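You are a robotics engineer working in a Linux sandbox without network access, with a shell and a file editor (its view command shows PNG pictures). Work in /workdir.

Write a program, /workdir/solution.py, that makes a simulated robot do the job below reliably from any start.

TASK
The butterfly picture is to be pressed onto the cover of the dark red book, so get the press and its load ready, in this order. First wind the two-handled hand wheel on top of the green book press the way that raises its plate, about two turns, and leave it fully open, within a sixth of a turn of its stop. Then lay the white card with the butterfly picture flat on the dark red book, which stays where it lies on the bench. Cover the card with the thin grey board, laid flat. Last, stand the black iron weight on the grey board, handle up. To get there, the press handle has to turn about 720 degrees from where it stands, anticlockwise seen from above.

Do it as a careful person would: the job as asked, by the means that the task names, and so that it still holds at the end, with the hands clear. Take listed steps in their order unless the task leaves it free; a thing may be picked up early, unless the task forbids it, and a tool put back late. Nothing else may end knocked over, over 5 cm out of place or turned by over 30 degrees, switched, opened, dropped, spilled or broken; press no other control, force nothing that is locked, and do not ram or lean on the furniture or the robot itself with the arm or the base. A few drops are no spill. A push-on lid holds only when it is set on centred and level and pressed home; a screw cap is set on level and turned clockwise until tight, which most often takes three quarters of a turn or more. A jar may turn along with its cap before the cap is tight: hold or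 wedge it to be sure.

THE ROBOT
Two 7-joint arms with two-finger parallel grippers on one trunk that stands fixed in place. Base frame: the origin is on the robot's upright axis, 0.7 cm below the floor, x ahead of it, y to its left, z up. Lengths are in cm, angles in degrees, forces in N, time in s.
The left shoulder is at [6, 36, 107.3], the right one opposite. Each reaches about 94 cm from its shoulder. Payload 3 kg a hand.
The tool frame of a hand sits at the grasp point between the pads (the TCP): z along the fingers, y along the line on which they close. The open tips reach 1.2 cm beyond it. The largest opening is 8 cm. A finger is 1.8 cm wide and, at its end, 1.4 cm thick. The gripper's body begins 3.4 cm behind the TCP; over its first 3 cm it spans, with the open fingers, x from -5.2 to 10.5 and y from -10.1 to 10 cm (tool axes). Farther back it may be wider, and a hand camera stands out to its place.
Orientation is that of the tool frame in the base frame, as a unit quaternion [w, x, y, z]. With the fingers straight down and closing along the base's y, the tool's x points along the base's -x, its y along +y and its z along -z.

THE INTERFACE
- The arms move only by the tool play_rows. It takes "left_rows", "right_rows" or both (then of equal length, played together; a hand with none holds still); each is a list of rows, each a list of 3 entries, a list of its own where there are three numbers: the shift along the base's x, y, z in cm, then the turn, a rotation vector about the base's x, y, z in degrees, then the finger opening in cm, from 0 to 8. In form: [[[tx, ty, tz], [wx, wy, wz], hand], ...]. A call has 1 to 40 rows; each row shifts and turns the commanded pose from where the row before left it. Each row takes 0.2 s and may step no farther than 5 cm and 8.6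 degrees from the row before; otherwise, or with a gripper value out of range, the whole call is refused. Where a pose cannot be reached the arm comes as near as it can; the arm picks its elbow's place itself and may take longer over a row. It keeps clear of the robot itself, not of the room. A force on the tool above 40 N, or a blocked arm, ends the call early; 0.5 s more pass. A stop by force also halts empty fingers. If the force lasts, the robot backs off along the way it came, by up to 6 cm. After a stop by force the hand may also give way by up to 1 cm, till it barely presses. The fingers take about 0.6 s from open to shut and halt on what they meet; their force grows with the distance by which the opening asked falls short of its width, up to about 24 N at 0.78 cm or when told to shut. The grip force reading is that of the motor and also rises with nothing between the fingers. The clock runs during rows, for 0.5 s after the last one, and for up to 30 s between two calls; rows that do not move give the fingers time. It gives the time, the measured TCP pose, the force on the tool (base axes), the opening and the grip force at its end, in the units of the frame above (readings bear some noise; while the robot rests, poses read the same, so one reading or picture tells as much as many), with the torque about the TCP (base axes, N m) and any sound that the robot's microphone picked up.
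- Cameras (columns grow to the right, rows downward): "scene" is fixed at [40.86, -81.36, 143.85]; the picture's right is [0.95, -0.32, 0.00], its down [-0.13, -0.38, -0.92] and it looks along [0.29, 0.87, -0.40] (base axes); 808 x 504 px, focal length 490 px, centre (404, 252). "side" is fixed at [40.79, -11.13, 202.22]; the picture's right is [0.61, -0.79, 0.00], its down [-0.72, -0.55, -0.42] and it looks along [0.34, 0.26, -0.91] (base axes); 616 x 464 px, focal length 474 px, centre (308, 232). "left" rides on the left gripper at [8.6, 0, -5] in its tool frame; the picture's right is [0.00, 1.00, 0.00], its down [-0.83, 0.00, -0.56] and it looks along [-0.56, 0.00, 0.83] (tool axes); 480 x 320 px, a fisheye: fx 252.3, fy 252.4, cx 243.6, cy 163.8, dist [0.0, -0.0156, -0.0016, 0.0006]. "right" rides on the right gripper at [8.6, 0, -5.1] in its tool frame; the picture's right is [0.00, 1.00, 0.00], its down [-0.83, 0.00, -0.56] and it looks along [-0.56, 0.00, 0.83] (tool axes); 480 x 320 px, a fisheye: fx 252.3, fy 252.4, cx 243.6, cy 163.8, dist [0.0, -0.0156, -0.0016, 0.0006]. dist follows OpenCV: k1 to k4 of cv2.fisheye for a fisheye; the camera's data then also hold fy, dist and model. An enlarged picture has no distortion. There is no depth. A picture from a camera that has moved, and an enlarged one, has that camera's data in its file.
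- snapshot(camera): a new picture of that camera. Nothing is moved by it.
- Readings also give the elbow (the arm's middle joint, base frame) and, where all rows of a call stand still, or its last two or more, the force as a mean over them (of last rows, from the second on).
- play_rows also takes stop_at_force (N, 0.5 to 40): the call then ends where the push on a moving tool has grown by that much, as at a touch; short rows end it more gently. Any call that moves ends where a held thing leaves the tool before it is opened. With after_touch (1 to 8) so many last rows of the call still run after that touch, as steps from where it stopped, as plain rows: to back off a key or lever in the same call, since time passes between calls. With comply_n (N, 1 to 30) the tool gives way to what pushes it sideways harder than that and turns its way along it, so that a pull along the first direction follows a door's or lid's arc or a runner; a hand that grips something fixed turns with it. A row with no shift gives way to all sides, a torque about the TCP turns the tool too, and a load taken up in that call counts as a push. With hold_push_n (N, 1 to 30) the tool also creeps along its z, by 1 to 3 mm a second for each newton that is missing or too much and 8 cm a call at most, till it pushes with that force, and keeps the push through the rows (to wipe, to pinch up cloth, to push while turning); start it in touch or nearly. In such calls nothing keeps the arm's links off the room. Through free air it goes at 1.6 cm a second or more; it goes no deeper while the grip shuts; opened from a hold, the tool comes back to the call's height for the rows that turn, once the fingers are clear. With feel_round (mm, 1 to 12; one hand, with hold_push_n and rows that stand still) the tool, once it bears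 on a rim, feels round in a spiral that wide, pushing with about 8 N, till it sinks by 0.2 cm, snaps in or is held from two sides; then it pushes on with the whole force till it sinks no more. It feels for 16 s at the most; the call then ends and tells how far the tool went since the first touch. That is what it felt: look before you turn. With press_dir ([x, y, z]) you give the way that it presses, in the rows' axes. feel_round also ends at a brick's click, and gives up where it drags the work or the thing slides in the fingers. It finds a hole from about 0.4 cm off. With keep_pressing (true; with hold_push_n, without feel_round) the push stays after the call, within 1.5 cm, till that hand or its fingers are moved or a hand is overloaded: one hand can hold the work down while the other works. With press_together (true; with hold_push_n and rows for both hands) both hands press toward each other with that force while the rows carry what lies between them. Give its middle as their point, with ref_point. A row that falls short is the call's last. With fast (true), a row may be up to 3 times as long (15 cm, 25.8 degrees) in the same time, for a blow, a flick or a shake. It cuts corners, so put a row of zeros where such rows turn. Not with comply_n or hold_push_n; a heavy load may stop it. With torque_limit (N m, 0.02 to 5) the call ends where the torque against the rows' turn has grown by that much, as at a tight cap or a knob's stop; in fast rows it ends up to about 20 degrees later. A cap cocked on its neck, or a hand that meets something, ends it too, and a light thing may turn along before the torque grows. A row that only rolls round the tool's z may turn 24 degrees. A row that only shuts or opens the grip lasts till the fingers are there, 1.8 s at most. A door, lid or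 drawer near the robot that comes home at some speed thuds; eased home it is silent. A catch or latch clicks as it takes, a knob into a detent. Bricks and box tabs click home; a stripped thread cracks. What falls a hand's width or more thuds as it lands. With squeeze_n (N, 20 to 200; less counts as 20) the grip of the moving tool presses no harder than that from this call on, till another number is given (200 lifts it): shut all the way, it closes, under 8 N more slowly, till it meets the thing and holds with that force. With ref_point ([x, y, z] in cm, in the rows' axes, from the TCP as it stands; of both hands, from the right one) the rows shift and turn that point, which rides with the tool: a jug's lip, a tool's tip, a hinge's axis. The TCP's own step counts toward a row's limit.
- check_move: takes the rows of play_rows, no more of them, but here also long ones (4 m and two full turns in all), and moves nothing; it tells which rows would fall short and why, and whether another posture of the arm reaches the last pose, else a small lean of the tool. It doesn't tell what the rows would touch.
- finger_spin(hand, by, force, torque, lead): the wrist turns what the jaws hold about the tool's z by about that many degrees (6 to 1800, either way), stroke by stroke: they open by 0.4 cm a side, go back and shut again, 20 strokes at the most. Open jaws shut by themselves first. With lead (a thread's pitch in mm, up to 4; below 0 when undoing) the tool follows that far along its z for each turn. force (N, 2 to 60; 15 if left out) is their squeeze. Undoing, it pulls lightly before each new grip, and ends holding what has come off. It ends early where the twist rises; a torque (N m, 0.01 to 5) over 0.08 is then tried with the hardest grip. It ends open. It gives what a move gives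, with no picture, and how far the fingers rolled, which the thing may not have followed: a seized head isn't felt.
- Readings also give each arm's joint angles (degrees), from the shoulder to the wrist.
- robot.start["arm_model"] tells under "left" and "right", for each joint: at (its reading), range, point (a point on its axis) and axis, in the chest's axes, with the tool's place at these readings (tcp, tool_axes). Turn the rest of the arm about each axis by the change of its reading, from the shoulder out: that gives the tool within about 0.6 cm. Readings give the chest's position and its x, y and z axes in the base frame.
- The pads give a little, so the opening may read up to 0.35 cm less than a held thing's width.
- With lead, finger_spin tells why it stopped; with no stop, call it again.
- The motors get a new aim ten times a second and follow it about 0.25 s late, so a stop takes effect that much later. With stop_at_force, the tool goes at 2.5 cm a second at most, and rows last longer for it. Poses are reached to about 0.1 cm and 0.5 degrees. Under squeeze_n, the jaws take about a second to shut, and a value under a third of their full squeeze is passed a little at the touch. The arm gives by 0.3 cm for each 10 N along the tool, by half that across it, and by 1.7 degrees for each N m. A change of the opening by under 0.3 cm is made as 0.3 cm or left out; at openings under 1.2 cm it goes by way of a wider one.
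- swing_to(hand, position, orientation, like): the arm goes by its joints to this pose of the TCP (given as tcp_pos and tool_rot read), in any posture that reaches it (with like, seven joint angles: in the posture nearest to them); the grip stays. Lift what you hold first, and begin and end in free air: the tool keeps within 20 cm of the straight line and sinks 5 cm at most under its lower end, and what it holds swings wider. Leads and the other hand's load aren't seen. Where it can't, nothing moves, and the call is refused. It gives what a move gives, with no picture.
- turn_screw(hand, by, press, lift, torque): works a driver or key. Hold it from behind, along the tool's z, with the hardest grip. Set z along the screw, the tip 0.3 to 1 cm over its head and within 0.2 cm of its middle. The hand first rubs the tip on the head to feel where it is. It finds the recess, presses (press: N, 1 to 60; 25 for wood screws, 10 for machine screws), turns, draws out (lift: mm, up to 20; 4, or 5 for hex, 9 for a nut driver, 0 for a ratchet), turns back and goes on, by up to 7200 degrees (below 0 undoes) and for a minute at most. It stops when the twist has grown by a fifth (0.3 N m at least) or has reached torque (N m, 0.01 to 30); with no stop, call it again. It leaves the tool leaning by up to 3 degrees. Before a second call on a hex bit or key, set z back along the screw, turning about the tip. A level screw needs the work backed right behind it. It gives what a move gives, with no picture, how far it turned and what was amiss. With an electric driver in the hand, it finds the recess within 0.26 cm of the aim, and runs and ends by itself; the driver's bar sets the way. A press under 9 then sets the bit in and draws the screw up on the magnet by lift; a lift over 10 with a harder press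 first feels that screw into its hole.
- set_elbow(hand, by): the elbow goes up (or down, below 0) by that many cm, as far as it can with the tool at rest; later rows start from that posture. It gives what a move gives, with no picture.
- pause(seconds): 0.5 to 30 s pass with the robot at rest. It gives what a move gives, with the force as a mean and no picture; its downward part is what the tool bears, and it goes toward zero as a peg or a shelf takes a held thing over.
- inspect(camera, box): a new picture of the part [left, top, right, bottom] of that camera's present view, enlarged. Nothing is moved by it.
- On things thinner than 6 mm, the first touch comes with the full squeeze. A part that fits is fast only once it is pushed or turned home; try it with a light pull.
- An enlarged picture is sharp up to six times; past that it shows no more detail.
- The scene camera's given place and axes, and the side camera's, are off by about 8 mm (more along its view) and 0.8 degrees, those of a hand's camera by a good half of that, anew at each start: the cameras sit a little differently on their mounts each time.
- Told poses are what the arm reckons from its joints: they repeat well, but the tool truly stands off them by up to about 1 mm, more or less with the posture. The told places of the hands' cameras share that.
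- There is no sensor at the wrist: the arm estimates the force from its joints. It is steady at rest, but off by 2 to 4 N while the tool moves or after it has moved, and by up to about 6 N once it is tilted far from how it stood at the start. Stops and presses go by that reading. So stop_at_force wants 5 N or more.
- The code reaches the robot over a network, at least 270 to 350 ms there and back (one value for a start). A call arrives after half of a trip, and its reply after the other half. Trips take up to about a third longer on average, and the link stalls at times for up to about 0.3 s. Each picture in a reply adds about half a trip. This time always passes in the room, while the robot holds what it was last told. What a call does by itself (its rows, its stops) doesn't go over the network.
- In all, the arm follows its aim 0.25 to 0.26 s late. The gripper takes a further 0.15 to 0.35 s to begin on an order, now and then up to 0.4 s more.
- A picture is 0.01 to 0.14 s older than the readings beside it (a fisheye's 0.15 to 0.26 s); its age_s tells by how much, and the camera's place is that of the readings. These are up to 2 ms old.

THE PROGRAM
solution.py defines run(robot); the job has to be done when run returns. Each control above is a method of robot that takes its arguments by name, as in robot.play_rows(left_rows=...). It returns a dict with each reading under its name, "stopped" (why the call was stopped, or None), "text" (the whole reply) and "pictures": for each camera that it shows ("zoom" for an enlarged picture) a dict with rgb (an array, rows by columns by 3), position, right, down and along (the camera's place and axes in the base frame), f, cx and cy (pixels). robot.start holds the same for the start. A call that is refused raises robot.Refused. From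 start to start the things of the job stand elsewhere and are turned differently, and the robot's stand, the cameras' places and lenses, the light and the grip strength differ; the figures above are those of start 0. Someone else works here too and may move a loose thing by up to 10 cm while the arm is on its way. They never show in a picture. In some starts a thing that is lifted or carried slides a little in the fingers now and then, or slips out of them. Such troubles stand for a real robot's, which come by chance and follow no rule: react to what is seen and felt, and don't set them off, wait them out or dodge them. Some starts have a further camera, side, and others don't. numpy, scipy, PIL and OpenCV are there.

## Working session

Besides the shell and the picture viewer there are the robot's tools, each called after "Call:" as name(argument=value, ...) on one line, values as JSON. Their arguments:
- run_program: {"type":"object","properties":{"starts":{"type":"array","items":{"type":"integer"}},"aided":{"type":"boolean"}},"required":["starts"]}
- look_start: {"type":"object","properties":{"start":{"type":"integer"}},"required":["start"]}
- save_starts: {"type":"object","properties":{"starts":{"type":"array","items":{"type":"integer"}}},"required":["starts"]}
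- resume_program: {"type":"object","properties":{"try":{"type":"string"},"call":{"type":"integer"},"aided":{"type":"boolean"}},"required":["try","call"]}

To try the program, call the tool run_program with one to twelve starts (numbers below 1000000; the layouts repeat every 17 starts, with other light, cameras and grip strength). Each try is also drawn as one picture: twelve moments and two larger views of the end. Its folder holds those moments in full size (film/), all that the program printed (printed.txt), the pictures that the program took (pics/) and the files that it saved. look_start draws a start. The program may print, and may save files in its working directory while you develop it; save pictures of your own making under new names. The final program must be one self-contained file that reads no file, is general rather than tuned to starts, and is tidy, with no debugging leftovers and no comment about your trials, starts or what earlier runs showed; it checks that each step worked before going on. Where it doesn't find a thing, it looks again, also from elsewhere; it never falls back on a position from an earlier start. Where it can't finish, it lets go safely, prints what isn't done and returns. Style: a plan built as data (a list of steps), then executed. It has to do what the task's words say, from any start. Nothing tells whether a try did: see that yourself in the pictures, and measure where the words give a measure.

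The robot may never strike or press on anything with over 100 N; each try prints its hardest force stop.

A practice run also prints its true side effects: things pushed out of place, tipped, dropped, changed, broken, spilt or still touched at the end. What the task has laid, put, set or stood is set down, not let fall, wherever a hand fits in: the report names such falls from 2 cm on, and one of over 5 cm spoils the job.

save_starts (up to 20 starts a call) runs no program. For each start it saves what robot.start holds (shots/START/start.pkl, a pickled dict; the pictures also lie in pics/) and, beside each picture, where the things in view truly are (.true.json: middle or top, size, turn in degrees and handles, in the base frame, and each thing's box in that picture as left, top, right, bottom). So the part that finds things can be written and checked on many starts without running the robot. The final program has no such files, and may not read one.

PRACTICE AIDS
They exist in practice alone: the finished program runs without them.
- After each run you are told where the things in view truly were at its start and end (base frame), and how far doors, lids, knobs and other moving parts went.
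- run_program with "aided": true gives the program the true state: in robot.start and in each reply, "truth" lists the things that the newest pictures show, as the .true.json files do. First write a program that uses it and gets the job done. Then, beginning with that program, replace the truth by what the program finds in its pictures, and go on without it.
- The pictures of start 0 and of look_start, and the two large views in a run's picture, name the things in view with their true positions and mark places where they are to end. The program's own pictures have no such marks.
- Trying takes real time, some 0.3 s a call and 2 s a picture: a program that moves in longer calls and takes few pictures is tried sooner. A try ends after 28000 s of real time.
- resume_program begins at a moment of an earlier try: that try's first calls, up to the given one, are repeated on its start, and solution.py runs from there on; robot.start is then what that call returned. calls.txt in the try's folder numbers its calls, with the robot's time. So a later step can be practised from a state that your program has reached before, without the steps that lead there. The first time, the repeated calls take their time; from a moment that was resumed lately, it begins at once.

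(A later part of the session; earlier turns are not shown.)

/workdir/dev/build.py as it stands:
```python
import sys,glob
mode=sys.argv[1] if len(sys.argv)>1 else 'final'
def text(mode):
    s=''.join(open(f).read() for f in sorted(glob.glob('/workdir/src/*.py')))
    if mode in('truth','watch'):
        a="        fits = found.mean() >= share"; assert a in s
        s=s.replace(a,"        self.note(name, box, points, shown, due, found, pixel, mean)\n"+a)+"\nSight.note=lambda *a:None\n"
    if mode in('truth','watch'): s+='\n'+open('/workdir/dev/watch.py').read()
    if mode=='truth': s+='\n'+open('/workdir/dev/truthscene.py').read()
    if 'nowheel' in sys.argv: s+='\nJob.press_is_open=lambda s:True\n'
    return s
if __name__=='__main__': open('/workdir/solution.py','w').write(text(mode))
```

```bash
cd /workdir; cat src/h_job.py
```

```text
# ---------------------------------------------------------------- the job

class Job(Worker):
    """The checks and actions that the plan is made of."""
    TURNS = 720 * DEG

    def __init__(self, robot):
        super().__init__(robot)
        self.surveyed = False
        self.turned = 0.0           # how far the wheel has been wound
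        self.effort = 12.0          # the push at which a stroke halts
        self.stops = []             # how far it had been wound whenever it went no farther

    # The survey

    def knows_bench(self):
        return self.surveyed

    def survey(self):
        """Find the things, and learn the cameras' errors by looking with the hands turned."""
        if self.active:             # an attempt has failed, so what it found is in doubt
            self.clear_hands()
            self.scene, self.active = Scene(), None
        for arm in self.arms:
            self.look(arm, "press")
        if "press" not in self.scene.level:
            self.seek_press()
        for arm, across in zip(self.arms[::-1], (-38, -14)):
            for side in (-55 * DEG, 55 * DEG, 0.0):
                with suppress(Trouble):
                    point = self.scene.bench.world([7, across, 0])
                    self.look_at("press", point, 30, side, [arm]).note_clutter()
        for name in (*LOOSE, "wheel"):
            if not (name in self.scene.level or self.locate(name)):
                raise Trouble(f"the {name} is not to be seen")
        self.surveyed = True

    def seek_press(self):
        """Turn each hand where it stands until its camera shows the press."""
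        for arm, turn in product(self.arms, (40, -80, 40)):
            arm.move(replace(arm.pose, R=turning(UP * turn * DEG) @ arm.pose.R))
            self.look(arm, "press")
            if "press" in self.scene.level:
                return
        raise Trouble("the press is not to be seen")

    # The wheel

    def press_is_open(self):
        """The wheel has met its stop where it should, or twice at the same place."""
        return bool(self.stops) and (
            abs(self.stops[-1] - self.TURNS) < 30 * DEG
            or any(abs(self.stops[-1] - stop) < 10 * DEG for stop in self.stops[:-1]))

    def wind(self):
        """Take the grip on the left and bring it round the front to the right."""
        def span(reach):
            start = wrap(self.scene.box("wheel").yaw - yaw + 25 * DEG, np.pi) - 25 * DEG
            last = start + max(self.TURNS - self.turned, 0) + 20 * DEG
            end = max(last, start + 60 * DEG) if last < 120 * DEG else 90 * DEG
            return yaw + np.pi + start, yaw + np.pi + min(end, max(reach, start + STROKE))

        def build(reach, lean, pitch, spare=SPARE):
            (start, end), wheel = span(reach), self.scene.box("wheel")
            arc = [wheel_grip(wheel, angle + sweep, yaw + lean + sweep, pitch, 8.0)
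                   for angle in np.linspace(start, end - STROKE, 4) for sweep in (0, STROKE)]
            if hand_room(arc, self.scene.obstacles("wheel")) < spare:
                return None
            return [hover(arc[0], 16), hover(arc[0], 6)], arc, [hover(arc[-1], 16)]

        yaw = self.scene.bench.yaw
        options = [(0.005 * abs(lean) + 0.003 * abs(pitch - 45) + cost,
                    reach * DEG, lean * DEG - STROKE / 2, pitch * DEG)
                   for reach, cost in ((110, 0.0), (100, 0.03), (90, 0.25), (78, 0.4))
                   for lean in (0, -10, 10) for pitch in (20, 28, 36, 45, 55, 65, 78)]
        choice = self.choose(options, build, but=["wheel"])
        arm, (entry, _, _) = self.approach("wheel", choice, build, 1)
        reach, lean, pitch = choice.option
        (angle, end), halts = span(reach), 0
        arm.move(entry[1])
        while end - angle > 8 * DEG and halts < 2:
            effort = self.effort + 5 * halts
            gained, halted = self.stroke(arm, angle, end, yaw + lean, pitch, effort)
            angle += gained
            halts = halts + 1 if halted and gained < 4 * DEG else int(halted)
            if halts and self.turned < self.TURNS - 60 * DEG and self.effort < 27:
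                self.effort, halts = self.effort + 5, 0
        if halts > 1:
            self.stops.append(self.turned)
        arm.set_gap(8.0)
        arm.move(hover(arm.pose, 6), step=1.5)
        arm.move(hover(arm.pose, 10))

    def stroke(self, arm, angle, end, yaw, pitch, effort):
        """Grip afresh and turn with the wheel. Gives the angle gained, and whether it halted."""
        wheel, to_stop = self.scene.box("wheel"), self.TURNS - self.turned
        sweep = min(end - angle, STROKE)
        step = 0.25 if -STROKE < to_stop < sweep + 10 * DEG else 1.5
        arm.creep(wheel_grip(wheel, angle, yaw, pitch, max(arm.gap, 4.4)))
        free = arm.pose.opened(0.0)
        arm.set_gap(0.0)
        if not 1.7 < arm.width < 3.2:
            raise Trouble("the wheel's grip is not in the hand")
        # Shutting pulls the hand onto the grip's true circle; the rows count from where it was.
        wheel = wheel.shifted(heading(angle) * ((arm.pose.p - free.p) @ heading(angle)))
        arm.pose = free
        rise = UP * WHEEL_LEAD / (2 * np.pi)
        arc = [wheel_grip(wheel.shifted(rise * a), angle + a, yaw + a, pitch, 0.0)
               for a in np.linspace(0, sweep, 7)[1:]]
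        try:
            halted = arm.move(*arc, step=step, stop_at_force=effort)
        finally:
            gained = wrap(bearing(arm.pose.p - wheel.foot) - angle)
            self.turned += gained
            self.scene.turn_wheel(gained)
        arm.set_gap(4.4)
        return gained, halted

    # The card and the board

    def goal(self, name, base):
        """Where a thing belongs on its base, with the least turn from how it lies."""
        box, under = self.scene.box(name), self.scene.box(base)
        period = np.pi / 2 if base == "book" else np.pi
        return Box(under.top, box.yaw + wrap(under.yaw - box.yaw, period), box.size)

    def lies_on(self, name, base, off, askew):
        if not (self.locate(name) and base in self.scene.level):
            return False
        box, goal = self.scene.box(name), self.goal(name, base)
        return np.linalg.norm(box.foot - goal.foot) < off and abs(box.yaw - goal.yaw) < askew * DEG

    def is_covered(self, off=0.8, askew=5):
        """Whether the board lies on the card; a steep view tells if it has pushed the card away."""
        if not self.lies_on("board", "card", off, askew):
            return False
        if "card" not in self.seen:
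            with suppress(Trouble):
                self.look_at("board", self.scene.box("board").top, 22, 0.0)
        return self.lies_on("board", "card", off, askew)

    def lay(self, name, base):
        """Do the next thing that brings a sheet onto its base: drag, carry or centre it."""
        box, bench = self.find(name), self.scene.bench
        if self.scene.level[name] > 0:
            return self.slide(name, lambda: [self.goal(name, base)])
        build, here, there = partial(self.transfer_way, name, base), None, None
        if bench.local(box.foot)[0] < 6:
            here = self.choose(self.transfer_options(name, base, [(0, None)]), build)
        if not here or here.score < 0.2:
            ways = self.edge_ways(name)
            starts = [(cost + 0.2, places[-1]) for cost, places in ways]
            there = self.choose(self.transfer_options(name, base, starts), build)
        if there and not (here and here.score > there.score):
            way = next(way for _, way in ways if way[-1] is there.option[0])
            return self.slide(name, lambda: way)
        return self.transfer(name, here, build)

    def edge_ways(self, name):
        """Ways to drag a sheet to an overhang, each with its cost."""
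        box, bench = self.scene.box(name), self.scene.bench
        inward, across, _ = bench.local(box.foot)
        low = self.scene.on_bench()
        slack = [min(0.6, apart(box, [other]) - 0.1) for other in low]

        def price(places):
            way = [replace(a, foot=a.foot + (b.foot - a.foot) * t, yaw=a.yaw + (b.yaw - a.yaw) * t)
                   for a, b in zip([box] + places, places) for t in np.linspace(0.1, 1, 10)]
            depth = [max(0, need - min(apart(step, [other]) for step in way))
                     if apart(box, [other]) < 25 else 0 for other, need in zip(low, slack)]
            return sum(d * (0.1 if other.size[2] < 1 else 1) for d, other in zip(depth, low))

        ways = []
        square = wrap(bench.yaw - box.yaw, np.pi / 2)
        turns = [0.0] + [square + k * 22.5 * DEG for k in range(-5, 6)]
        for turn, aside in product(turns, (0, -3, 3, -7, 7, -13, 13)):
            end = Box(bench.world([INSET, across + aside, 0]), box.yaw + turn, box.size)
            vias = [[], [replace(box, foot=bench.world([INSET + 1, across, 0]))],
                    [replace(box, foot=bench.world([inward, across + aside, 0]))]]
            priced = [(price(via + [end]) + 0.03 * len(via), via + [end]) for via in vias]
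            harm, places = min(priced, key=lambda entry: entry[0])
            if harm < 0.5:
                ways.append((harm + 0.005 * abs(turn) / DEG + 0.01 * abs(aside), places))
        return ways

    def transfer_options(self, name, base, starts):
        """Holds and final turns for a sheet at each (cost, start); None is where it lies."""
        bench, under = self.scene.bench, self.scene.box(base)
        ends = np.arange(4) * np.pi / 2 if base == "book" else (0, np.pi)
        for (cost, start), quarter, end in product(starts, range(4), ends):
            box = start or self.scene.box(name)
            oblique = wrap(box.yaw + quarter * np.pi / 2 - bench.yaw) / DEG
            final = wrap(under.yaw + end + quarter * np.pi / 2 - bench.yaw) / DEG
            if abs(oblique) > 62 or abs(final) > 115:
                continue
            aside = np.clip(oblique / 15, -2.5, 2.5)
            for skew, roll in product((0, -15, 15, -30, 30), (1, -1)):
                yield (cost + 0.002 * abs(oblique) + 0.002 * abs(final) + 0.003 * abs(skew),
                       start, Hold(quarter, aside, skew * DEG, roll), end)

    def transfer_way(self, name, base, start, hold, end, spare=SPARE):
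        """The poses to pick a sheet up, carry it and put it down; short of its goal if need be."""
        spare += 0.25 * (start is not None)
        start, under, bench = start or self.scene.box(name), self.scene.box(base), self.scene.bench
        boxes, book = self.scene.obstacles(), self.scene.box("book")

        def fits(poses, fingers=0.25):
            return (hand_room(poses, boxes) > fingers
                    and hand_room(poses, boxes, fingers=False) > 0.5 + spare)

        pick = hold.pick(start)
        if not fits(pick[:4] + subdivide(pick[4:]), 0.3 + spare):
            return None
        goal = Box(under.top, start.yaw + wrap(under.yaw + end - start.yaw), start.size)
        for aside, short in product((0.0, 1.5, -1.5), (0.0, 1.5, 3.0, 4.0)):
            place = goal.shifted(aside * np.cross(UP, hold.ahead(goal)) - short * hold.ahead(goal))
            far = place.foot + hold.ahead(goal) * goal.size[hold.quarter % 2] / 2
            if (book.spans(far, 1.2) and load_room([place.shifted(UP)], boxes) > 0.4 + spare
                    and fits(hold.put(place))):
                break
        else:
            return None
        via = replace(place, foot=bench.world([bench.local(start.foot)[0] + 2.5,
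                                               bench.local(place.foot)[1], 0]))
        for low, high in ((1.0, 1.8), (9.0, 1.8), (9.0, 3.5)):
            places = carry_way([start, via, place], book, low, high)
            carry = [hold.pose(box, SCOOP_PITCH, 0.0) for box in places]
            if fits(carry) and load_room(places, boxes) > 0.4 + spare:
                return pick, carry, hold.put(place)
        return None

    def transfer(self, name, choice, build):
        arm, (pick, carry, put) = self.approach(name, choice, build, 2)
        arm.creep(*pick[2:])
        self.carry(arm, name, carry)
        arm.move(put[0], step=0.4)
        arm.loaded = False
        arm.move(*put[1:-1], step=0.4)
        arm.move(put[-1], step=2.0)
        self.look(arm, name)

    def carry(self, arm, name, poses):
        """Shut the hand on a thing, lift it and carry it. It is then expected below the hand."""
        box, start = self.scene.box(name), arm.pose
        arm.set_gap(0.0)
        arm.loaded = True
        try:
            for stretch, step in ((poses[:1], 0.6), (poses[1:], 1.5)):
                arm.move(*stretch, step=step, turn=4 * DEG)
                if not arm.holds():
                    raise Trouble(f"the {name} is not in the hand")
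        finally:
            turn = wrap(bearing(arm.pose.R[:, 1]) - bearing(start.R[:, 1]))
            foot = arm.pose.p + turning(turn * UP) @ (box.foot - start.p)
            self.scene.expect(name, Box(foot, box.yaw + turn, box.size),
                              LEVELS[name] * self.scene.box("book").spans(foot))

    def slide(self, name, places):
        """Press on a sheet with both finger tips and drag it through the places."""
        def course(share):
            way = glide([self.scene.box(name)] + places())
            return way[:int(share * len(way)) + 1]

        def build(share, inward, yaw, pitch, roll, gap, spare=SPARE):
            way = course(share)
            spot = way[-1].top + heading(bench.yaw) * inward
            poses = riding(on_tips(spot, rolled(leaning(yaw, pitch), roll), gap), way[-1], way)
            tips = spot + np.outer([-1, 1], poses[-1].R[:, 1]) * (gap + FINGER) / 2
            if (not way[-1].spans(tips, 0.8).all()
                    or bench.local(tips)[:, 0].min() < 1.5 and not raised
                    or hand_room(poses, boxes) < (0.1 if raised else 0.25 + spare)
                    or hand_room(poses, self.scene.obstacles(), False) < 0.8 + spare):
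                return None
            return [hover(poses[0]), poses[0].shifted(3 * UP)], poses, [hover(poses[-1])]

        bench, raised = self.scene.bench, self.scene.level[name] > 0
        boxes = self.scene.obstacles("bench")
        turn = places()[-1].yaw - self.scene.box(name).yaw
        options = [(0.004 * (86 - pitch) + 0.002 * abs(side - share * turn / 2 / DEG)
                    + 0.03 * (6.5 - gap + abs(inward - 1)) + 0.05 * (roll < 0) + 0.5 * (1 - share),
                    share, inward, bench.yaw + side * DEG, pitch * DEG, roll, gap)
                   for share in (1.0, 0.5) for inward in ((0.0,) if raised else (1.0, 2.2, 0.0))
                   for gap in (6.5, 4.5, 2.0) for side in (0, -15, 15, -30, 30, -50, 50, -70, 70)
                   for pitch, roll in ((86, 1), (78, 1), (78, -1), (62, -1), (48, -1))]
        choice = self.choose(options, build)
        arm, (entry, poses, _) = self.approach(name, choice, build, 1)
        arm.move(entry[1], step=2.5)
        if not arm.lower(4.2):
            raise Trouble(f"the fingers did not meet the {name}")
        height = finger_points(arm.pose)[:, 2].min()
        if height > self.scene.box(name).top[2] + 1.0:
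            raise Trouble(f"something is in the way above the {name}")
        self.confirm(arm, name, "touch")
        self.scene.touched(name, height)
        way = course(choice.option[0])
        way = [box.shifted(UP * (way[0].foot[2] - box.foot[2])) for box in way]
        self.scene.expect(name, way[-1], self.scene.level[name])
        arm.move(*riding(arm.pose, way[0], way), step=0.5, turn=3 * DEG)
        arm.move(arm.pose.shifted(3 * UP), step=0.8)
        arm.move(hover(arm.pose, 17))
        self.look(arm, name)

    # The weight

    def is_weighted(self):
        return self.lies_on("weight", "board", 1.2, 90) and self.is_covered()

    def weigh_down(self):
        """Do the next thing that brings the weight onto a board that still covers the card."""
        if "weight" not in self.scene.level:
            self.set_upright()
        elif self.is_covered():
            box, square = self.find("weight"), self.goal("weight", "board")
            turn = square.yaw - box.yaw
            turns = [(0.0, turn), (0.1, turn - np.sign(turn) * np.pi),
                     (0.15, wrap(turn, np.pi / 2)), (0.2, 0.0), (0.25, 0.6), (0.25, -0.6)]
            self.stand([(cost + 0.06 * abs(turn), replace(square, yaw=box.yaw + turn))
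                        for cost, turn in turns])
        elif self.scene.level["weight"]:
            self.stand(self.free_places(self.find("weight")))
        else:
            self.lay("board", "card")

    def free_places(self, box):
        """Places on the bench near a box that have room for it, each with its cost."""
        bench, others = self.scene.bench, self.scene.on_bench("weight")
        places = [(0.02 * away, box.shifted(away * heading(bench.yaw + k * np.pi / 4)
                                            + UP * (bench.foot[2] - box.foot[2])))
                  for away in (2, 5, 8, 12, 16, 20) for k in range(8)]
        return [(cost, place) for cost, place in places
                if apart(place, others) > 2.5 and 7 < bench.local(place.foot)[0] < 40]

    def stand(self, goals):
        """Hook the weight by its handle and set it down in the best of the (cost, goal) places.

        It hangs freely, so the hand can steepen on the way, to have room for opening wide.
        """
        def build(goal, yaw, pitches, roll, gap, spare=SPARE):
            box, boxes = self.scene.box("weight"), self.scene.obstacles("weight")
            entry = weight_entry(weight_grip(box, yaw, pitches[0], roll, gap))
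            leave = weight_entry(weight_grip(goal, yaw, pitches[1], roll, 4.4))[::-1]
            if (hand_room(entry, [box]) < 0.05 + spare / 3 or hand_room(leave, [goal]) < 0.3
                    or hand_room(entry + leave, boxes) < 0.35 + spare):
                return None
            for low in (1.6, 5.4):
                places = carry_way([box, goal], self.scene.box("book"), low, 1.6)
                tilts = np.interp(np.linspace(0, 1, len(places)), (0.2, 1), pitches)
                carry = [weight_grip(at, yaw, pitch, roll, 0.0) for at, pitch in zip(places, tilts)]
                if min(hand_room(carry, boxes), load_room(places, boxes)) > 0.35 + spare:
                    return entry, carry, leave
            return None

        facing = self.scene.bench.yaw - self.scene.box("weight").yaw
        grips = ((0.0, 3.6, 82), (0.08, 2.0, 82), (0.2, 2.0, 72))     # cost, gap, last pitch
        options = [(cost + risk + 0.008 * (90 - pitch) + 0.001 * abs(side),
                    goal, facing + side * DEG, (pitch * DEG, max(pitch, last) * DEG), roll, gap)
                   for (cost, goal), (risk, gap, last), roll in product(goals, grips, (1, -1))
                   for pitch in (90, 82, 75, 68, 58, 47, 36)
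                   for side in (range(-60, 61, 15) if pitch < 90 else [0])]
        choice = self.choose(options, build)
        if choice:
            self.shift_weight(*self.approach("weight", choice, build, 2), choice.option[0])
        else:
            self.fetch()

    def fetch(self):
        """Pinch a post of the weight's handle and draw the weight into easier reach."""
        def build(goal, post, R, spare=SPARE):
            box = self.scene.box("weight")
            grips = [Pose(at.world(post) + 1.7 * UP - 0.5 * R[:, 2], R, 0.0) for at in (box, goal)]
            entry, leave = (weight_entry(grip.opened(3.0)) for grip in grips)
            room = min(hand_room(entry + leave, self.scene.obstacles("weight")),
                       hand_room(entry, [box]))
            return room > 0.1 + spare and (entry, grips, leave[::-1])

        box = self.scene.box("weight")
        reaches = [box.foot - arm.chain.shoulder for arm in self.arms]
        away = bearing(min(reaches, key=np.linalg.norm))
        wanted = box.foot - 8 * heading(away)
        goals = [goal for _, goal in self.free_places(box) if not self.scene.level["weight"]
                 and 3 < (box.foot - goal.foot) @ heading(away) < 9]
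        options = [(0.03 * np.linalg.norm(goal.foot - wanted) + 0.005 * abs(side),
                    goal, post, rolled(leaning(away + side * DEG, pitch * DEG), roll))
                   for goal, post, roll in product(goals, (HANDLE[0], HANDLE[-1]), (1, -1))
                   for side, pitch in product((0, -12, 12, -24, 24), (45, 35, 28, 21))]
        choice = self.choose(options, build)
        self.shift_weight(*self.approach("weight", choice, build, 2), choice.option[0])

    def set_upright(self):
        """Pinch the handle of a toppled weight, let it hang, and stand it on the bench."""
        def build(place, tip, roll):
            z = turning(bar * lean) @ turning(axes[1] * tip) @ -axes[2]
            take = Pose(handle, tool_axes(z, roll * np.cross(z, bar)), 3.0)
            put = replace(weight_grip(place, 0.0, np.pi / 2 + tip, roll, 7.0),
                          p=place.foot + UP * WEIGHT_BAR)
            entry, leave = weight_entry(take), weight_entry(put)[::-1]
            carry = [Pose(np.append(at.p[:2], put.p[2] + 2.3), turned.R, 0.0)
                     for at, turned in ((take, take), (put, take), (put, put))]
            room = hand_room(subdivide(entry + carry + leave), boxes)
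            return room > 0.2 and (entry, carry, leave)

        floor, boxes = self.scene.bench.foot[2], self.scene.obstacles()
        near = np.append(self.scene.value("weight")[:2], floor + 3)
        sights = [self.look_at("weight", near, 20, side * DEG) for side in (-60, 60, 0)]
        foot, axes = fit_weight(self.scene, sights, near)
        bar, handle = axes[0], foot + axes[2] * WEIGHT_BAR
        box = Box(np.append(foot[:2], floor), bearing(bar), SIZES["weight"])
        self.scene.expect("weight", box, LEVELS["weight"] * self.scene.box("book").spans(foot))
        if axes[2, 2] > np.cos(12 * DEG):
            return
        lean = -0.8 * np.arctan2(axes[1, 2], axes[2, 2])
        options = [(cost + 0.005 * abs(tip), place, tip * DEG, roll)
                   for cost, place in self.free_places(box)
                   for tip in (0, -20, 20, -40, 40) for roll in (1, -1)]
        choice = self.choose(options, build, but=["weight"])
        arm, stretches = self.go(choice), build(*choice.option)
        arm.move(stretches[0][1], step=2.5)
        self.scene.expect("weight", replace(box, foot=handle), 0.0)
        self.shift_weight(arm, stretches, choice.option[0])

    def shift_weight(self, arm, stretches, goal):
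        """From just above its handle, take the weight, carry it and set it down."""
        entry, carry, leave = stretches
        arm.creep(*entry[2:])
        self.carry(arm, "weight", carry)
        arm.move(leave[0].opened(0.0).shifted(-0.2 * UP), step=0.15, stop_at_force=22)
        arm.unload()
        arm.loaded = False
        self.scene.expect("weight", goal, self.scene.level["weight"])
        arm.draw_back(leave[0].gap)
        arm.move(leave[-1])
        self.look(arm, "weight")

    # The end

    def hands_are_clear(self):
        away = [np.linalg.norm(arm.pose.p - self.rest_pose(arm).p) for arm in self.arms]
        return not self.active or max(away) < 10

    def clear_hands(self):
        for arm in self.arms:
            self.park(arm)


# ---------------------------------------------------------------- the plan

@dataclass
class Step:
    """A part of the job: act is repeated until done says that it holds."""
    words: str
    act: Callable
    tries: int
    done: Callable
    will_do: Callable = None    # a less neat result, accepted when no better is to be had


def plan(job):
    return [
        Step("find the press and its load", job.survey, 3, job.knows_bench),
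        Step("wind the press fully open", job.wind, 16, job.press_is_open),
        Step("lay the card on the book", partial(job.lay, "card", "book"), 20,
             done=partial(job.lies_on, "card", "book", off=0.6, askew=4),
             will_do=partial(job.lies_on, "card", "book", off=2.5, askew=45)),
        Step("cover the card with the board", partial(job.lay, "board", "card"), 24,
             done=partial(job.is_covered, off=0.25, askew=1.5), will_do=job.is_covered),
        Step("stand the weight on the board", job.weigh_down, 16, job.is_weighted),
        Step("take the hands clear", job.clear_hands, 3, job.hands_are_clear),
    ]


def carry_out(job, step):
    """Work at a step until it holds or attempt after attempt fails. True if it holds."""
    failures = 0
    for left in range(step.tries, -1, -1):
        stuck = left == 0 or failures >= 5
        try:
            if step.done() or (stuck and step.will_do and step.will_do()):
                print(f"Done: {step.words}")
                return True
            if stuck:
                break
            step.act()
            failures = 0
        except (Trouble, job.robot.Refused) as trouble:
            print(f"{step.words}: {trouble}")
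            failures += 1
            if not job.let_go() or isinstance(trouble, Lost):
                break
    return False


def run(robot):
    job = Job(robot)
    *steps, finish = plan(job)
    left = list(dropwhile(partial(carry_out, job), steps))
    if (left and not job.let_go()) or not carry_out(job, finish):
        left.append(finish)
    if left:
        print("Not done: " + "; ".join(step.words for step in left))
```

```bash
cd /workdir; cat src/g_robot.py src/f_ways.py
```

```text
# ---------------------------------------------------------------- choosing, going and looking

SPARE = 0.18                # room that a choice leaves for what a closer look may show
STEEP_LOOKS = ((90, 1), (75, 1), (75, -1), (60, -1), (45, -1))     # the hand's pitch and roll
LEVEL_LOOKS = ((45, 1), (32, 1), (58, 1), (20, 1))


@dataclass
class Choice:
    """An option that an arm can carry out, and the posture in which it begins."""
    score: float
    arm: Arm
    option: tuple
    first: Pose
    posture: np.ndarray
    swing: bool


class Worker:
    """Both arms, with what they know of the scene."""

    def __init__(self, robot):
        self.robot, self.scene, self.seen = robot, Scene(), set()
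        self.arms = [Arm(robot, "left"), Arm(robot, "right")]
        self.rest = {arm: self.rest_posture(arm) for arm in self.arms}
        self.active = None
        self.doubts = set()
        self.missed = {arm: [] for arm in self.arms}        # postures that it could not get into

    @staticmethod
    def rest_pose(arm):
        return Pose(arm.chain.shoulder + [30.0, -8.0, 24.0], leaning(0.0, 90 * DEG), 8.0)

    def rest_posture(self, arm):
        return arm.chain.solve(self.rest_pose(arm), arm.q[None], 30)[0][0]

    def other(self, arm):
        return self.arms[1 - self.arms.index(arm)]

    def straight(self, arm, pose, other):
        """The posture in which the hand arrives if it goes straight to the pose, if it can."""
        way, boxes = [arm.pose, pose], self.scene.obstacles()
        if hand_room(subdivide(way), boxes) < min(4.0, hand_room([arm.pose], boxes) - 0.1):
            return np.empty((0, 7))
        ease, q = arm.chain.follow(way, arm.q[None], boxes, other)
        return q[ease > 0.25]

    def rate(self, arm, poses, boxes):
        """How well the arm can run through the poses: score, first posture, need of a swing."""
        if not all(arm.chain.may_reach(pose) for pose in poses):
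            return -np.inf, None, False
        other = self.other(arm).chain.bulk(self.rest[self.other(arm)])
        direct = self.straight(arm, poses[0], other)
        q = np.concatenate([direct, arm.chain.postures(poses[0])])
        if not len(q):
            return -np.inf, None, False
        effort = 0.1 + 0.05 * np.abs(q - arm.q).max(1)
        effort[:len(direct)] = 0
        ease, _ = arm.chain.follow(poses, q, boxes, other)
        for posture in self.missed[arm]:
            effort += 0.5 * (np.abs(q - posture).max(1) < 25 * DEG)
        score = np.where(ease > 0, np.minimum(ease / 0.6, 1) - effort, -np.inf)
        return score.max(), q[score.argmax()], score.argmax() >= len(direct)

    def choose(self, options, build, arms=None, but=()):
        """The best of the (cost, *option) tuples; build turns an option into stretches of poses."""
        best, boxes, rated = None, self.scene.obstacles(*but), 0
        for cost, *option in sorted(options, key=lambda entry: entry[0]):
            if best and best.score > 0.8 - cost - 0.004 * rated:
                break
            poses = [pose for stretch in build(*option) or () for pose in stretch]
            for arm in (arms or self.arms) if poses else ():
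                score, posture, swing = self.rate(arm, poses, boxes)
                score -= cost + 0.05 * (arm is not self.active)
                rated += best is not None
                if score > (best.score if best else -np.inf):
                    best = Choice(score, arm, option, poses[0], posture, swing)
        return best

    def swing(self, arm, posture):
        other = self.other(arm)
        for q in arm.chain.route(arm.q, posture, self.scene.obstacles(), other.chain.bulk(other.q)):
            arm.swing(q)

    def park(self, arm):
        other, pose = self.other(arm), self.rest_pose(arm)
        if np.abs(arm.q - self.rest[arm]).max() < 15 * DEG:
            return
        q = self.straight(arm, pose, other.chain.bulk(other.q))
        if len(q) and np.abs(q - self.rest[arm]).max() < 15 * DEG:
            arm.move(pose)
        else:
            self.swing(arm, self.rest[arm])

    def go(self, choice):
        """Bring the chosen arm to its first pose, and the other one out of its way."""
        if choice is None:
            raise Trouble("neither arm can get there")
        self.active = self.other(choice.arm)
        self.park(self.active)
        self.active = choice.arm
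        try:
            if choice.swing:
                self.swing(choice.arm, choice.posture)
            choice.arm.move(choice.first)
        except Trouble:
            self.missed[choice.arm].append(choice.posture)
            raise
        return choice.arm

    def look(self, arm, name):
        sight = Sight(self.scene, arm, self.robot.snapshot(camera=arm.name)["pictures"][arm.name])
        self.seen = sight.observe(name)
        return sight

    def look_at(self, name, point, back, side, arms=None):
        """Look for a thing at a point, from this far back, with the hand turned by about side."""
        def build(yaw, pitch, roll):
            pose = hover(Pose(point, rolled(leaning(yaw, pitch), roll), 8.0), back)
            return hand_room([pose], boxes) > 5 and [[pose]]

        boxes, yaw = self.scene.obstacles(), self.scene.bench.yaw + side
        tilts = LEVEL_LOOKS if name == "wheel" else STEEP_LOOKS
        options = [(0.008 * abs(pitch - tilts[0][0]) + 0.005 * abs(turn) + 0.1 * (roll < 0),
                    yaw + turn * DEG, pitch * DEG, roll)
                   for turn in (0, -25, 25, -50, 50) for pitch, roll in tilts]
        return self.look(self.go(self.choose(options, build, arms)), name)

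    def locate(self, name):
        """Make sure where a thing is, looking from elsewhere if need be. True if it is seen."""
        def search(points, back):
            for point, side in zip(points, cycle([0, 40 * DEG, -40 * DEG])):
                if name not in self.seen:
                    with suppress(Trouble):
                        self.look_at(name, point, back, side)

        if name in self.scene.level or name == "wheel":
            search([self.scene.box(name).top] * 3, 25)
        if name not in self.seen and name in LOOSE:
            self.scene.level.pop(name, None)
            search([self.scene.bench.world([12, y, 0]) for y in (-35, -10, -60, -10, -60, -35)], 36)
        return name in self.seen

    def find(self, name):
        if not self.locate(name):
            raise Lost(f"the {name} is not to be seen")
        return self.scene.box(name)

    def confirm(self, arm, name, stage):
        """Look whether a thing is still in its place. A view that fails twice is passed over."""
        before = self.scene.box(name)
        self.look(arm, name)
        now = self.scene.box(name)
        if name not in self.seen and (name, stage) not in self.doubts:
            self.doubts.add((name, stage))
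            raise Trouble(f"the {name} is not seen where it was")
        self.doubts.discard((name, stage))
        if np.linalg.norm(now.foot - before.foot) > 1.0 or abs(now.yaw - before.yaw) > 8 * DEG:
            raise Trouble(f"the {name} has moved")
        self.seen = set()

    def approach(self, name, choice, build, looks):
        """Look from the first poses of a choice, and fit the rest to where the thing is now."""
        arm, stretches = self.go(choice), None
        for stage in range(looks):
            if stretches:
                arm.move(stretches[0][stage], step=2.5)
            self.confirm(arm, name, stage)
            stretches = build(*choice.option, spare=0.0)
            if not stretches:
                raise Trouble(f"the way to the {name} is no longer free")
        return arm, stretches

    def let_go(self):
        """Set down what the working hand holds, open it and draw it back. True if it is free."""
        arm = self.active
        if arm is None:
            return True
        with suppress(Trouble):
            arm.settle()
            if arm.burdened():
                arm.unload()
            elif arm.loaded and arm.holds():
                arm.lower(9.0)
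        arm.loaded = False
        if hand_room([arm.pose], self.scene.obstacles()) < 5:
            try:
                arm.draw_back(max(arm.gap, 4.4))
            except Trouble:
                return False
            with suppress(Trouble):
                arm.creep(arm.pose.shifted(12 * UP))
        with suppress(Trouble):
            arm.set_gap(8.0)
        return True


# ---------------------------------------------------------------- ways of the hand

STROKE = 31 * DEG           # the wheel's turn in one hold
SCOOP_PITCH = 30 * DEG      # a sheet is carried at this slant
SCOOP_DEPTH = 2.3           # how far the lower finger reaches under it
HOOK = 0.75                 # the pads shut this far below the middle of the weight's handle
INSET = 1.9                 # an overhanging sheet keeps its middle this far on the bench


def rolled(R, roll):
    """With roll -1, the same grip with the camera on the other side."""
    return R * [roll, roll, 1]


def hover(pose, back=20.0):
    """The pose from which the hand's camera sees what the fingers are to meet."""
    return pose.shifted(pose.R @ [1.5, 0.0, -back]).opened(8.0)


def on_tips(point, R, gap):
    """The pose in which the lowest edges of the fingers lie on either side of the point."""
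    tips = finger_points(Pose(np.zeros(3), R, gap))
    return Pose(point - tips[tips[:, 2] < tips[:, 2].min() + 0.01].mean(0), R, gap)


def glide(places):
    """A sheet's way through the places. Where it turns much, it circles to ease the friction."""
    way = [places[0]]
    for a, b in zip(places, places[1:]):
        shift, turn = b.foot - a.foot, b.yaw - a.yaw
        loops = max(0, int((abs(turn) / (2.5 * DEG) - np.linalg.norm(shift)) / 3 + 0.85))
        for t in np.linspace(0, 1, 8 * loops + int(np.linalg.norm(shift) / 2) + 2)[1:]:
            sway = 0.5 * np.sin(np.pi * t) ** 0.3 * heading(2 * np.pi * loops * t) * (loops > 0)
            way.append(replace(a, foot=a.foot + shift * t + sway, yaw=a.yaw + turn * t))
    return way


def riding(pose, box, places):
    """The poses of a hand that keeps its place on a box while that goes through the places."""
    spot = box.local(pose.p)
    return [Pose(place.world(spot), turning(UP * (place.yaw - box.yaw)) @ pose.R, pose.gap)
            for place in places]


@dataclass
class Hold:
    """How a sheet is held: at which edge, where along it, and how the hand is turned."""
    quarter: int
    aside: float
    skew: float
    roll: int

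    def pose(self, box, tilt, gap):
        """The hand under the near edge of a sheet that rests on its far edge at this tilt."""
        yaw, length = box.yaw + self.quarter * np.pi / 2, box.size[self.quarter % 2]
        normal = slope(yaw, SCOOP_PITCH - np.pi / 2)
        z = turning(normal * self.skew) @ slope(yaw, SCOOP_PITCH)
        edge = (box.foot + heading(yaw) * length / 2 - slope(yaw, tilt) * length
                + heading(yaw + np.pi / 2) * self.aside)
        p = edge + normal * gap / 2 + slope(yaw, SCOOP_PITCH) * SCOOP_DEPTH - z * TIP
        return Pose(p, tool_axes(z, normal * self.roll), gap)

    def ahead(self, box):
        return heading(box.yaw + self.quarter * np.pi / 2)

    def pick(self, box):
        """Come under an overhanging sheet and tip it up between the fingers."""
        under = self.pose(box, 0, 7.0).shifted(-0.7 * UP)
        before = under.shifted(-3.5 * unit(under.R[:, 2] * [1, 1, 0]))
        return ([before.shifted(17 * UP).opened(8.0), before.shifted(6 * UP), before, under]
                + [self.pose(box, tilt * DEG, gap)
                   for tilt, gap in ((0, 7.0), (10, 4.5), (20, 2.0), (30, 1.3))])

    def put(self, box):
        """Set the far edge down, let the near edge sink, and draw the finger out."""
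        way = [self.pose(box, SCOOP_PITCH, 0.0)]
        for tilt in np.arange(28, 0, -0.25):
            pose = self.pose(box, tilt * DEG, min(8.0, 1.3 + (30 - tilt) * 0.35))
            if finger_points(pose)[:, 2].min() < box.foot[2] + 0.35:
                break
            way.append(pose)
        out = way[-1].shifted(-3.8 * self.ahead(box))
        return way[:1] + way[1:-1:16] + [way[-1], out, out.shifted(15 * UP)]


def carry_way(places, book, low, high):
    """A load's way through the places: low above its start until it nears the book, then high."""
    flat = [replace(a, foot=np.append((a.foot + (b.foot - a.foot) * t)[:2], places[0].foot[2]),
                    yaw=a.yaw + (b.yaw - a.yaw) * t)
            for a, b in zip(places, places[1:]) for t in np.linspace(0, 1, 11)]
    rise = max(0, ([apart(box, [book]) < 2.0 for box in flat] + [True]).index(True) - 1)
    high += max(0, places[-1].foot[2] - places[0].foot[2])
    return ([box.shifted(min(low, high) * UP) for box in flat[:rise + 1]]
            + [box.shifted(high * UP) for box in flat[rise:]])


def weight_grip(box, yaw, pitch, roll, gap):
    """The pose in which the pads shut just under the weight's handle, for it to hang on them.

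    Yaw counts from the handle's direction.
    """
    bar, z = heading(box.yaw), slope(box.yaw + yaw, pitch)
    R = tool_axes(z, roll * np.cross(z, bar))
    under = unit(z - bar * (z @ bar))
    ledge = R @ [np.clip(-9 * under @ R[:, 0], -0.9, 0.9), 0.0, TIP - PAD]
    return Pose(box.foot + UP * WEIGHT_BAR + HOOK * under - ledge, R, gap)


def weight_entry(grip):
    """The way into a grip on the weight's handle, with the fingers narrowing as they go."""
    return [hover(grip)] + [grip.shifted(-back * grip.R[:, 2]).opened(min(grip.gap + wider, 8.0))
                            for back, wider in ((5.0, 2.5), (1.0, 0.0), (0.0, 0.0))]


def wheel_grip(wheel, angle, yaw, pitch, gap):
    """The pose that holds the brass grip at this bearing from the wheel's axis."""
    return Pose(wheel.foot + heading(angle) * WHEEL_RADIUS + UP * (GRIP_TOP - 1.3),
                leaning(yaw, pitch), gap)
```

```bash
cd /workdir; cat dev/far.py; cat dev/far2.py; cat dev/fake.py; cat dev/all.sh; ls runs/050_start103 runs/050_start103/pics | tail -40
```

```text
"""how often can the weight be stood after a move of 5..10 cm"""
import sys; idx=list(map(int,sys.argv[1:])); sys.argv=['x']
import fake; from fake import *
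import io,contextlib
for i in idx:
  out=[]
  for k in range(12):
    f=Fake(i,0); b=f.b; c=b['weight'].shifted(heading(f.P.yaw+k*30*DEG)*(6 if k%2 else 9))
    if apart(c,[f.P,f.P.part((15,24),(-54.5,-45.5),(0,10)),b['book']])<0.5 or f.P.local(c.outline())[:,0].min()<-25: continue
    b['weight']=c; b['card']=replace(b['card'],foot=b['book'].top,yaw=b['book'].yaw+np.pi/2*(i not in(7,14))); b['board']=replace(b['board'],foot=b['card'].top,yaw=b['card'].yaw)
    fake._LOG.clear(); job=Job(Spy(f)); job.survey(); st=plan(job)[4]; st.tries=3
    with contextlib.redirect_stdout(io.StringIO()): ok=carry_out(job,st)
    d=min(np.linalg.norm(c.foot+7.1*UP-ch.shoulder) for ch in f.ch.values()); ch=[l for l in fake._LOG if 'choose stand (' in l]
    tag=('F' if any('choose fetch (' in l for l in fake._LOG) else '')+('' if ok else '!!')+({'2.05':'h','1.30':'p'}.get(ch[-1].split()[-2],'') if ch else '')
    out.append('%d:%.0f%s'%(k,d,tag) if tag else '.')
  print(i,*out,flush=True)
import sys; i=int(sys.argv[1]); sys.argv=['x']
import fake; from fake import *
import io,contextlib
for ang in (0,40):
  out=[]
  for dist in (2,3,4,5,6,7):
    f=Fake(i,0); b=f.b; c=b['weight'].shifted(heading(f.P.yaw+ang*DEG)*dist)
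    b['weight']=c; b['card']=replace(b['card'],foot=b['book'].top,yaw=b['book'].yaw+np.pi/2*(i not in(7,14))); b['board']=replace(b['board'],foot=b['card'].top,yaw=b['card'].yaw)
    fake._LOG.clear(); job=Job(Spy(f)); job.survey()
    try: job.fetch(); ok=[l for l in fake._LOG if 'choose fetch' in l][-1].split(' ')[-1]
    except Trouble as e: ok=str(e)
    d=min(np.linalg.norm(c.foot+7.1*UP-ch.shoulder) for ch in f.ch.values())
    out.append('%.1f %s'%(d,ok))
  print(i,ang,*out,f.ch['right'].wrist_back,flush=True)
"""kinematic stand-in for the robot: python fake.py [jitter] starts..."""
import sys,os,time
from build import text
exec(text('truth'))
from util import truth,start,pressframe
class Fake:
    class Refused(Exception): pass
    def __init__(s,i,seed):
        S=start(i); s.T=truth(i); s.t=0; TRUTH.clear(); TRUTH.update(s.T)
        s.b={n:truebox(n) for n in s.T}; s.z=s.b['book'].foot[2]; s.now=720*DEG; s.held=None
        s.P=Box(np.append(s.b['wheel'].foot[:2],s.z),s.b['wheel'].yaw-np.pi/2,(25,41,3)); s.rng=np.random.default_rng(seed)
        for n in (('card','board','weight') if seed else ()):
            for _ in range(100):
                c=replace(s.b[n].shifted(heading(s.rng.uniform(0,6.3))*s.rng.uniform(3,10)),yaw=s.b[n].yaw+s.rng.normal()*0.3)
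                if apart(c,[s.P,s.P.part((15,24),(-54.5,-45.5),(0,10)),s.P.part((-22,8),(-80.5,-59.3),(0,0.05))]+[s.b[m] for m in LOOSE if m!=n])>0.5 and s.P.local(c.outline())[:,0].min()>-25.5 and s.P.local(c.foot)[0]<24: s.b[n]=c; break
        s.ch={n:Chain(S['arm_model'][n],np.array(S['chest position']),S['chest axes']) for n in('left','right')}
        s.q={n:np.radians(S[n+'_joint angles']) for n in s.ch}; s.w={n:8. for n in s.ch}
        s.start=dict(S); s.start.update(s.reply()); s.worst=99
    def pose(s,n): p,R,_,_=s.ch[n].forward(s.q[n][None]); return Pose(p[0],R[0],s.w[n])
    def reply(s,stopped=None,look=False):
        r=dict(t=s.t,stopped=stopped,text='',pictures={'left':None,'right':None})
        for n in s.ch:
            P=s.pose(n); x,y,z,w=Rotation.from_matrix(P.R).as_quat()
            r.update({n+'_tcp_pos':P.p,n+'_tool_rot':[w,x,y,z],n+'_joint angles':np.degrees(s.q[n]),n+'_width':s.w[n],n+'_gripper_force':25,n+'_wrist_force':[0,0,0]})
        inv={v:k for k,v in _NAMES.items()}; w=s.b['wheel']
        if look: r['truth']=[dict(name=inv['wheel'],pivot=list(w.foot),handles=[w.world([13.5,0,0]),w.world([-13.5,0,0])],now=round(s.now/DEG))]+[dict(name=inv[n],centre=list(b.foot),foot_top_z=[b.foot[2]],yaw=b.yaw/DEG-(90 if n in('book','board') else 0)) for n,b in s.b.items() if n!='wheel']
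        return r
    def snapshot(s,camera): return s.reply(look=True)
    def pause(s,seconds): return s.reply()
    def swing_to(s,hand,position,orientation,like): s.q[hand]=np.radians(like); s.t+=3; return s.reply()
    def under(s,p,but=None):
        c=[(b.top[2],n) for n,b in s.b.items() if n in('book','card','board') and n!=but and np.all(np.abs(b.local(p)[:2])<np.array(b.size[:2])/2)]
        return max(c) if c else (s.z if s.P.local(p)[0]>-25 else 0,None)
    def play_rows(s,left_rows=None,right_rows=None,**k):
        n='left' if left_rows else 'right'; P=s.pose(n)
        for d,w,g in left_rows or right_rows:
            assert np.linalg.norm(d)<=5 and np.linalg.norm(w)<=8.6
            Q=Pose(P.p+d,turning(np.radians(w))@P.R,g); s.t+=max(0.2,np.linalg.norm(d)/2.5*('stop_at_force' in k))
            q,miss,_=s.ch[n].solve(Q,s.q[n][None],8); s.q[n]=q[0]; dy=np.radians(w[2])
            if miss[0]>0.3: log('  MISS %.1f'%miss[0])
            if not k and not s.held and abs(P.R[2,1])<0.3 and finger_points(P)[:,2].min()<s.under(P.p)[0]+0.05 and abs(d[2])<0.05:
                m=s.under(P.p)[1]
                if m: b=s.b[m]; s.b[m]=replace(b,foot=b.foot+0.93*np.array([d[0],d[1],0])+(turning(UP*dy)-np.eye(3))@((b.foot-finger_points(P)[[0,4,8,12]].mean(0)*0-P.p)*[1,1,0])*(P.R[2,2]<-0.99),yaw=b.yaw+0.9*dy)
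            if s.held and g>s.w[n]+0.1:
                if s.held!='wheel': b=s.b[s.held]; b.foot[2]=s.under(b.foot,s.held)[0]
                s.held=None
            if s.held=='wheel':
                b=s.b['wheel']; a=wrap(bearing(Q.p-b.foot)-bearing(P.p-b.foot))
                if a>s.now: s.q[n]=s.ch[n].solve(P,s.q[n][None],8)[0][0]; return s.reply('touch, as was asked')
                s.now-=a; b.yaw+=a; b.foot[2]+=a/2/np.pi
            elif s.held:
                b=s.b[s.held]; s.b[s.held]=b=replace(b,foot=Q.p+turning(UP*dy)@(b.foot-P.p),yaw=b.yaw+dy)
                if 'stop_at_force' in k and b.foot[2]<s.under(b.foot,s.held)[0]: return s.reply('touch, as was asked')
            elif g==0 and s.w[n]>0:
                s.w[n]=0
                if Q.p[2]>s.z+25: s.held,s.w[n]='wheel',2.4
                elif np.linalg.norm(Q.p-s.b['weight'].foot-6*UP)<4.5: s.held,s.w[n]='weight',1.
                else: s.held=min(('card','board'),key=lambda m:np.linalg.norm(s.b[m].foot-Q.p)+99*(s.b[m].foot[2]>s.z+1)); s.w[n]=.15
            else:
                s.w[n]=g; f=finger_points(Q); lo=f[f[:,2].argmin()]
                if abs(Q.R[2,1])<0.3 and lo[2]<s.under(lo)[0]-0.03 and d[2]<-0.05 and not (0<g<=4.4 and Q.p[2]>lo[2] and np.linalg.norm(Q.p-s.b['weight'].foot-6*UP)<2):
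                    Q=Q.shifted(UP*(s.under(lo)[0]-0.03-lo[2])); s.q[n]=s.ch[n].solve(Q,s.q[n][None],8)[0][0]
                    if 'stop_at_force' in k: return s.reply('touch, as was asked')
            P=Q
        s.t+=0.8; return s.reply()
if __name__=='__main__':
    os.makedirs('/tmp/f',exist_ok=True); os.chdir('/tmp/f'); seed=int(sys.argv[1]); ECHO=len(sys.argv)==3
    import io,contextlib
    for i in map(int,sys.argv[2:]):
        _LOG.clear(); CLOCK[1]=0; t=time.time(); f=Fake(i,seed and seed*100+i); o=io.StringIO()
        with contextlib.redirect_stdout(sys.stdout if ECHO else o): run(f)
        os.rename('log.txt','log_%d_%d.txt'%(seed,i))
        print(i,'cpu %.0f t %.0f calls %d'%(time.time()-t,f.t,CLOCK[1]),'slides',sum('] slide' in l for l in _LOG),'swings',sum('swing' in l for l in _LOG),'miss',sum('MISS' in l for l in _LOG),'min score',min(float(l.split("('")[1].split("'")[0]) for l in _LOG if "('" in l),sorted({l for l in o.getvalue().split('\n') if l and not l.startswith('Done')}),flush=True)
#!/bin/bash
cd /workdir/dev; export OMP_NUM_THREADS=1
timeout 560 python fake.py $1 0 1 2 3 4 5 6 7 8 > /tmp/a.txt 2>&1 &
timeout 560 python fake.py $1 9 10 11 12 13 14 15 16 > /tmp/b.txt 2>&1; wait; cut -c1-250 /tmp/a.txt /tmp/b.txt
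203_left.json
203_left.png
212_left.json
212_left.png
216_right.json
216_right.png
221_right.json
221_right.png
225_right.json
225_right.png
227_right.json
227_right.png
232_right.json
232_right.png
236_right.json
236_right.png
238_right.json
238_right.png
243_right.json
243_right.png
247_right.json
247_right.png
249_right.json
249_right.png
251_right.json
251_right.png
261_right.json
261_right.png
263_right.json
263_right.png
268_right.json
268_right.png
272_right.json
272_right.png
274_right.json
274_right.png
276_right.json
276_right.png
284_right.json
284_right.png
```

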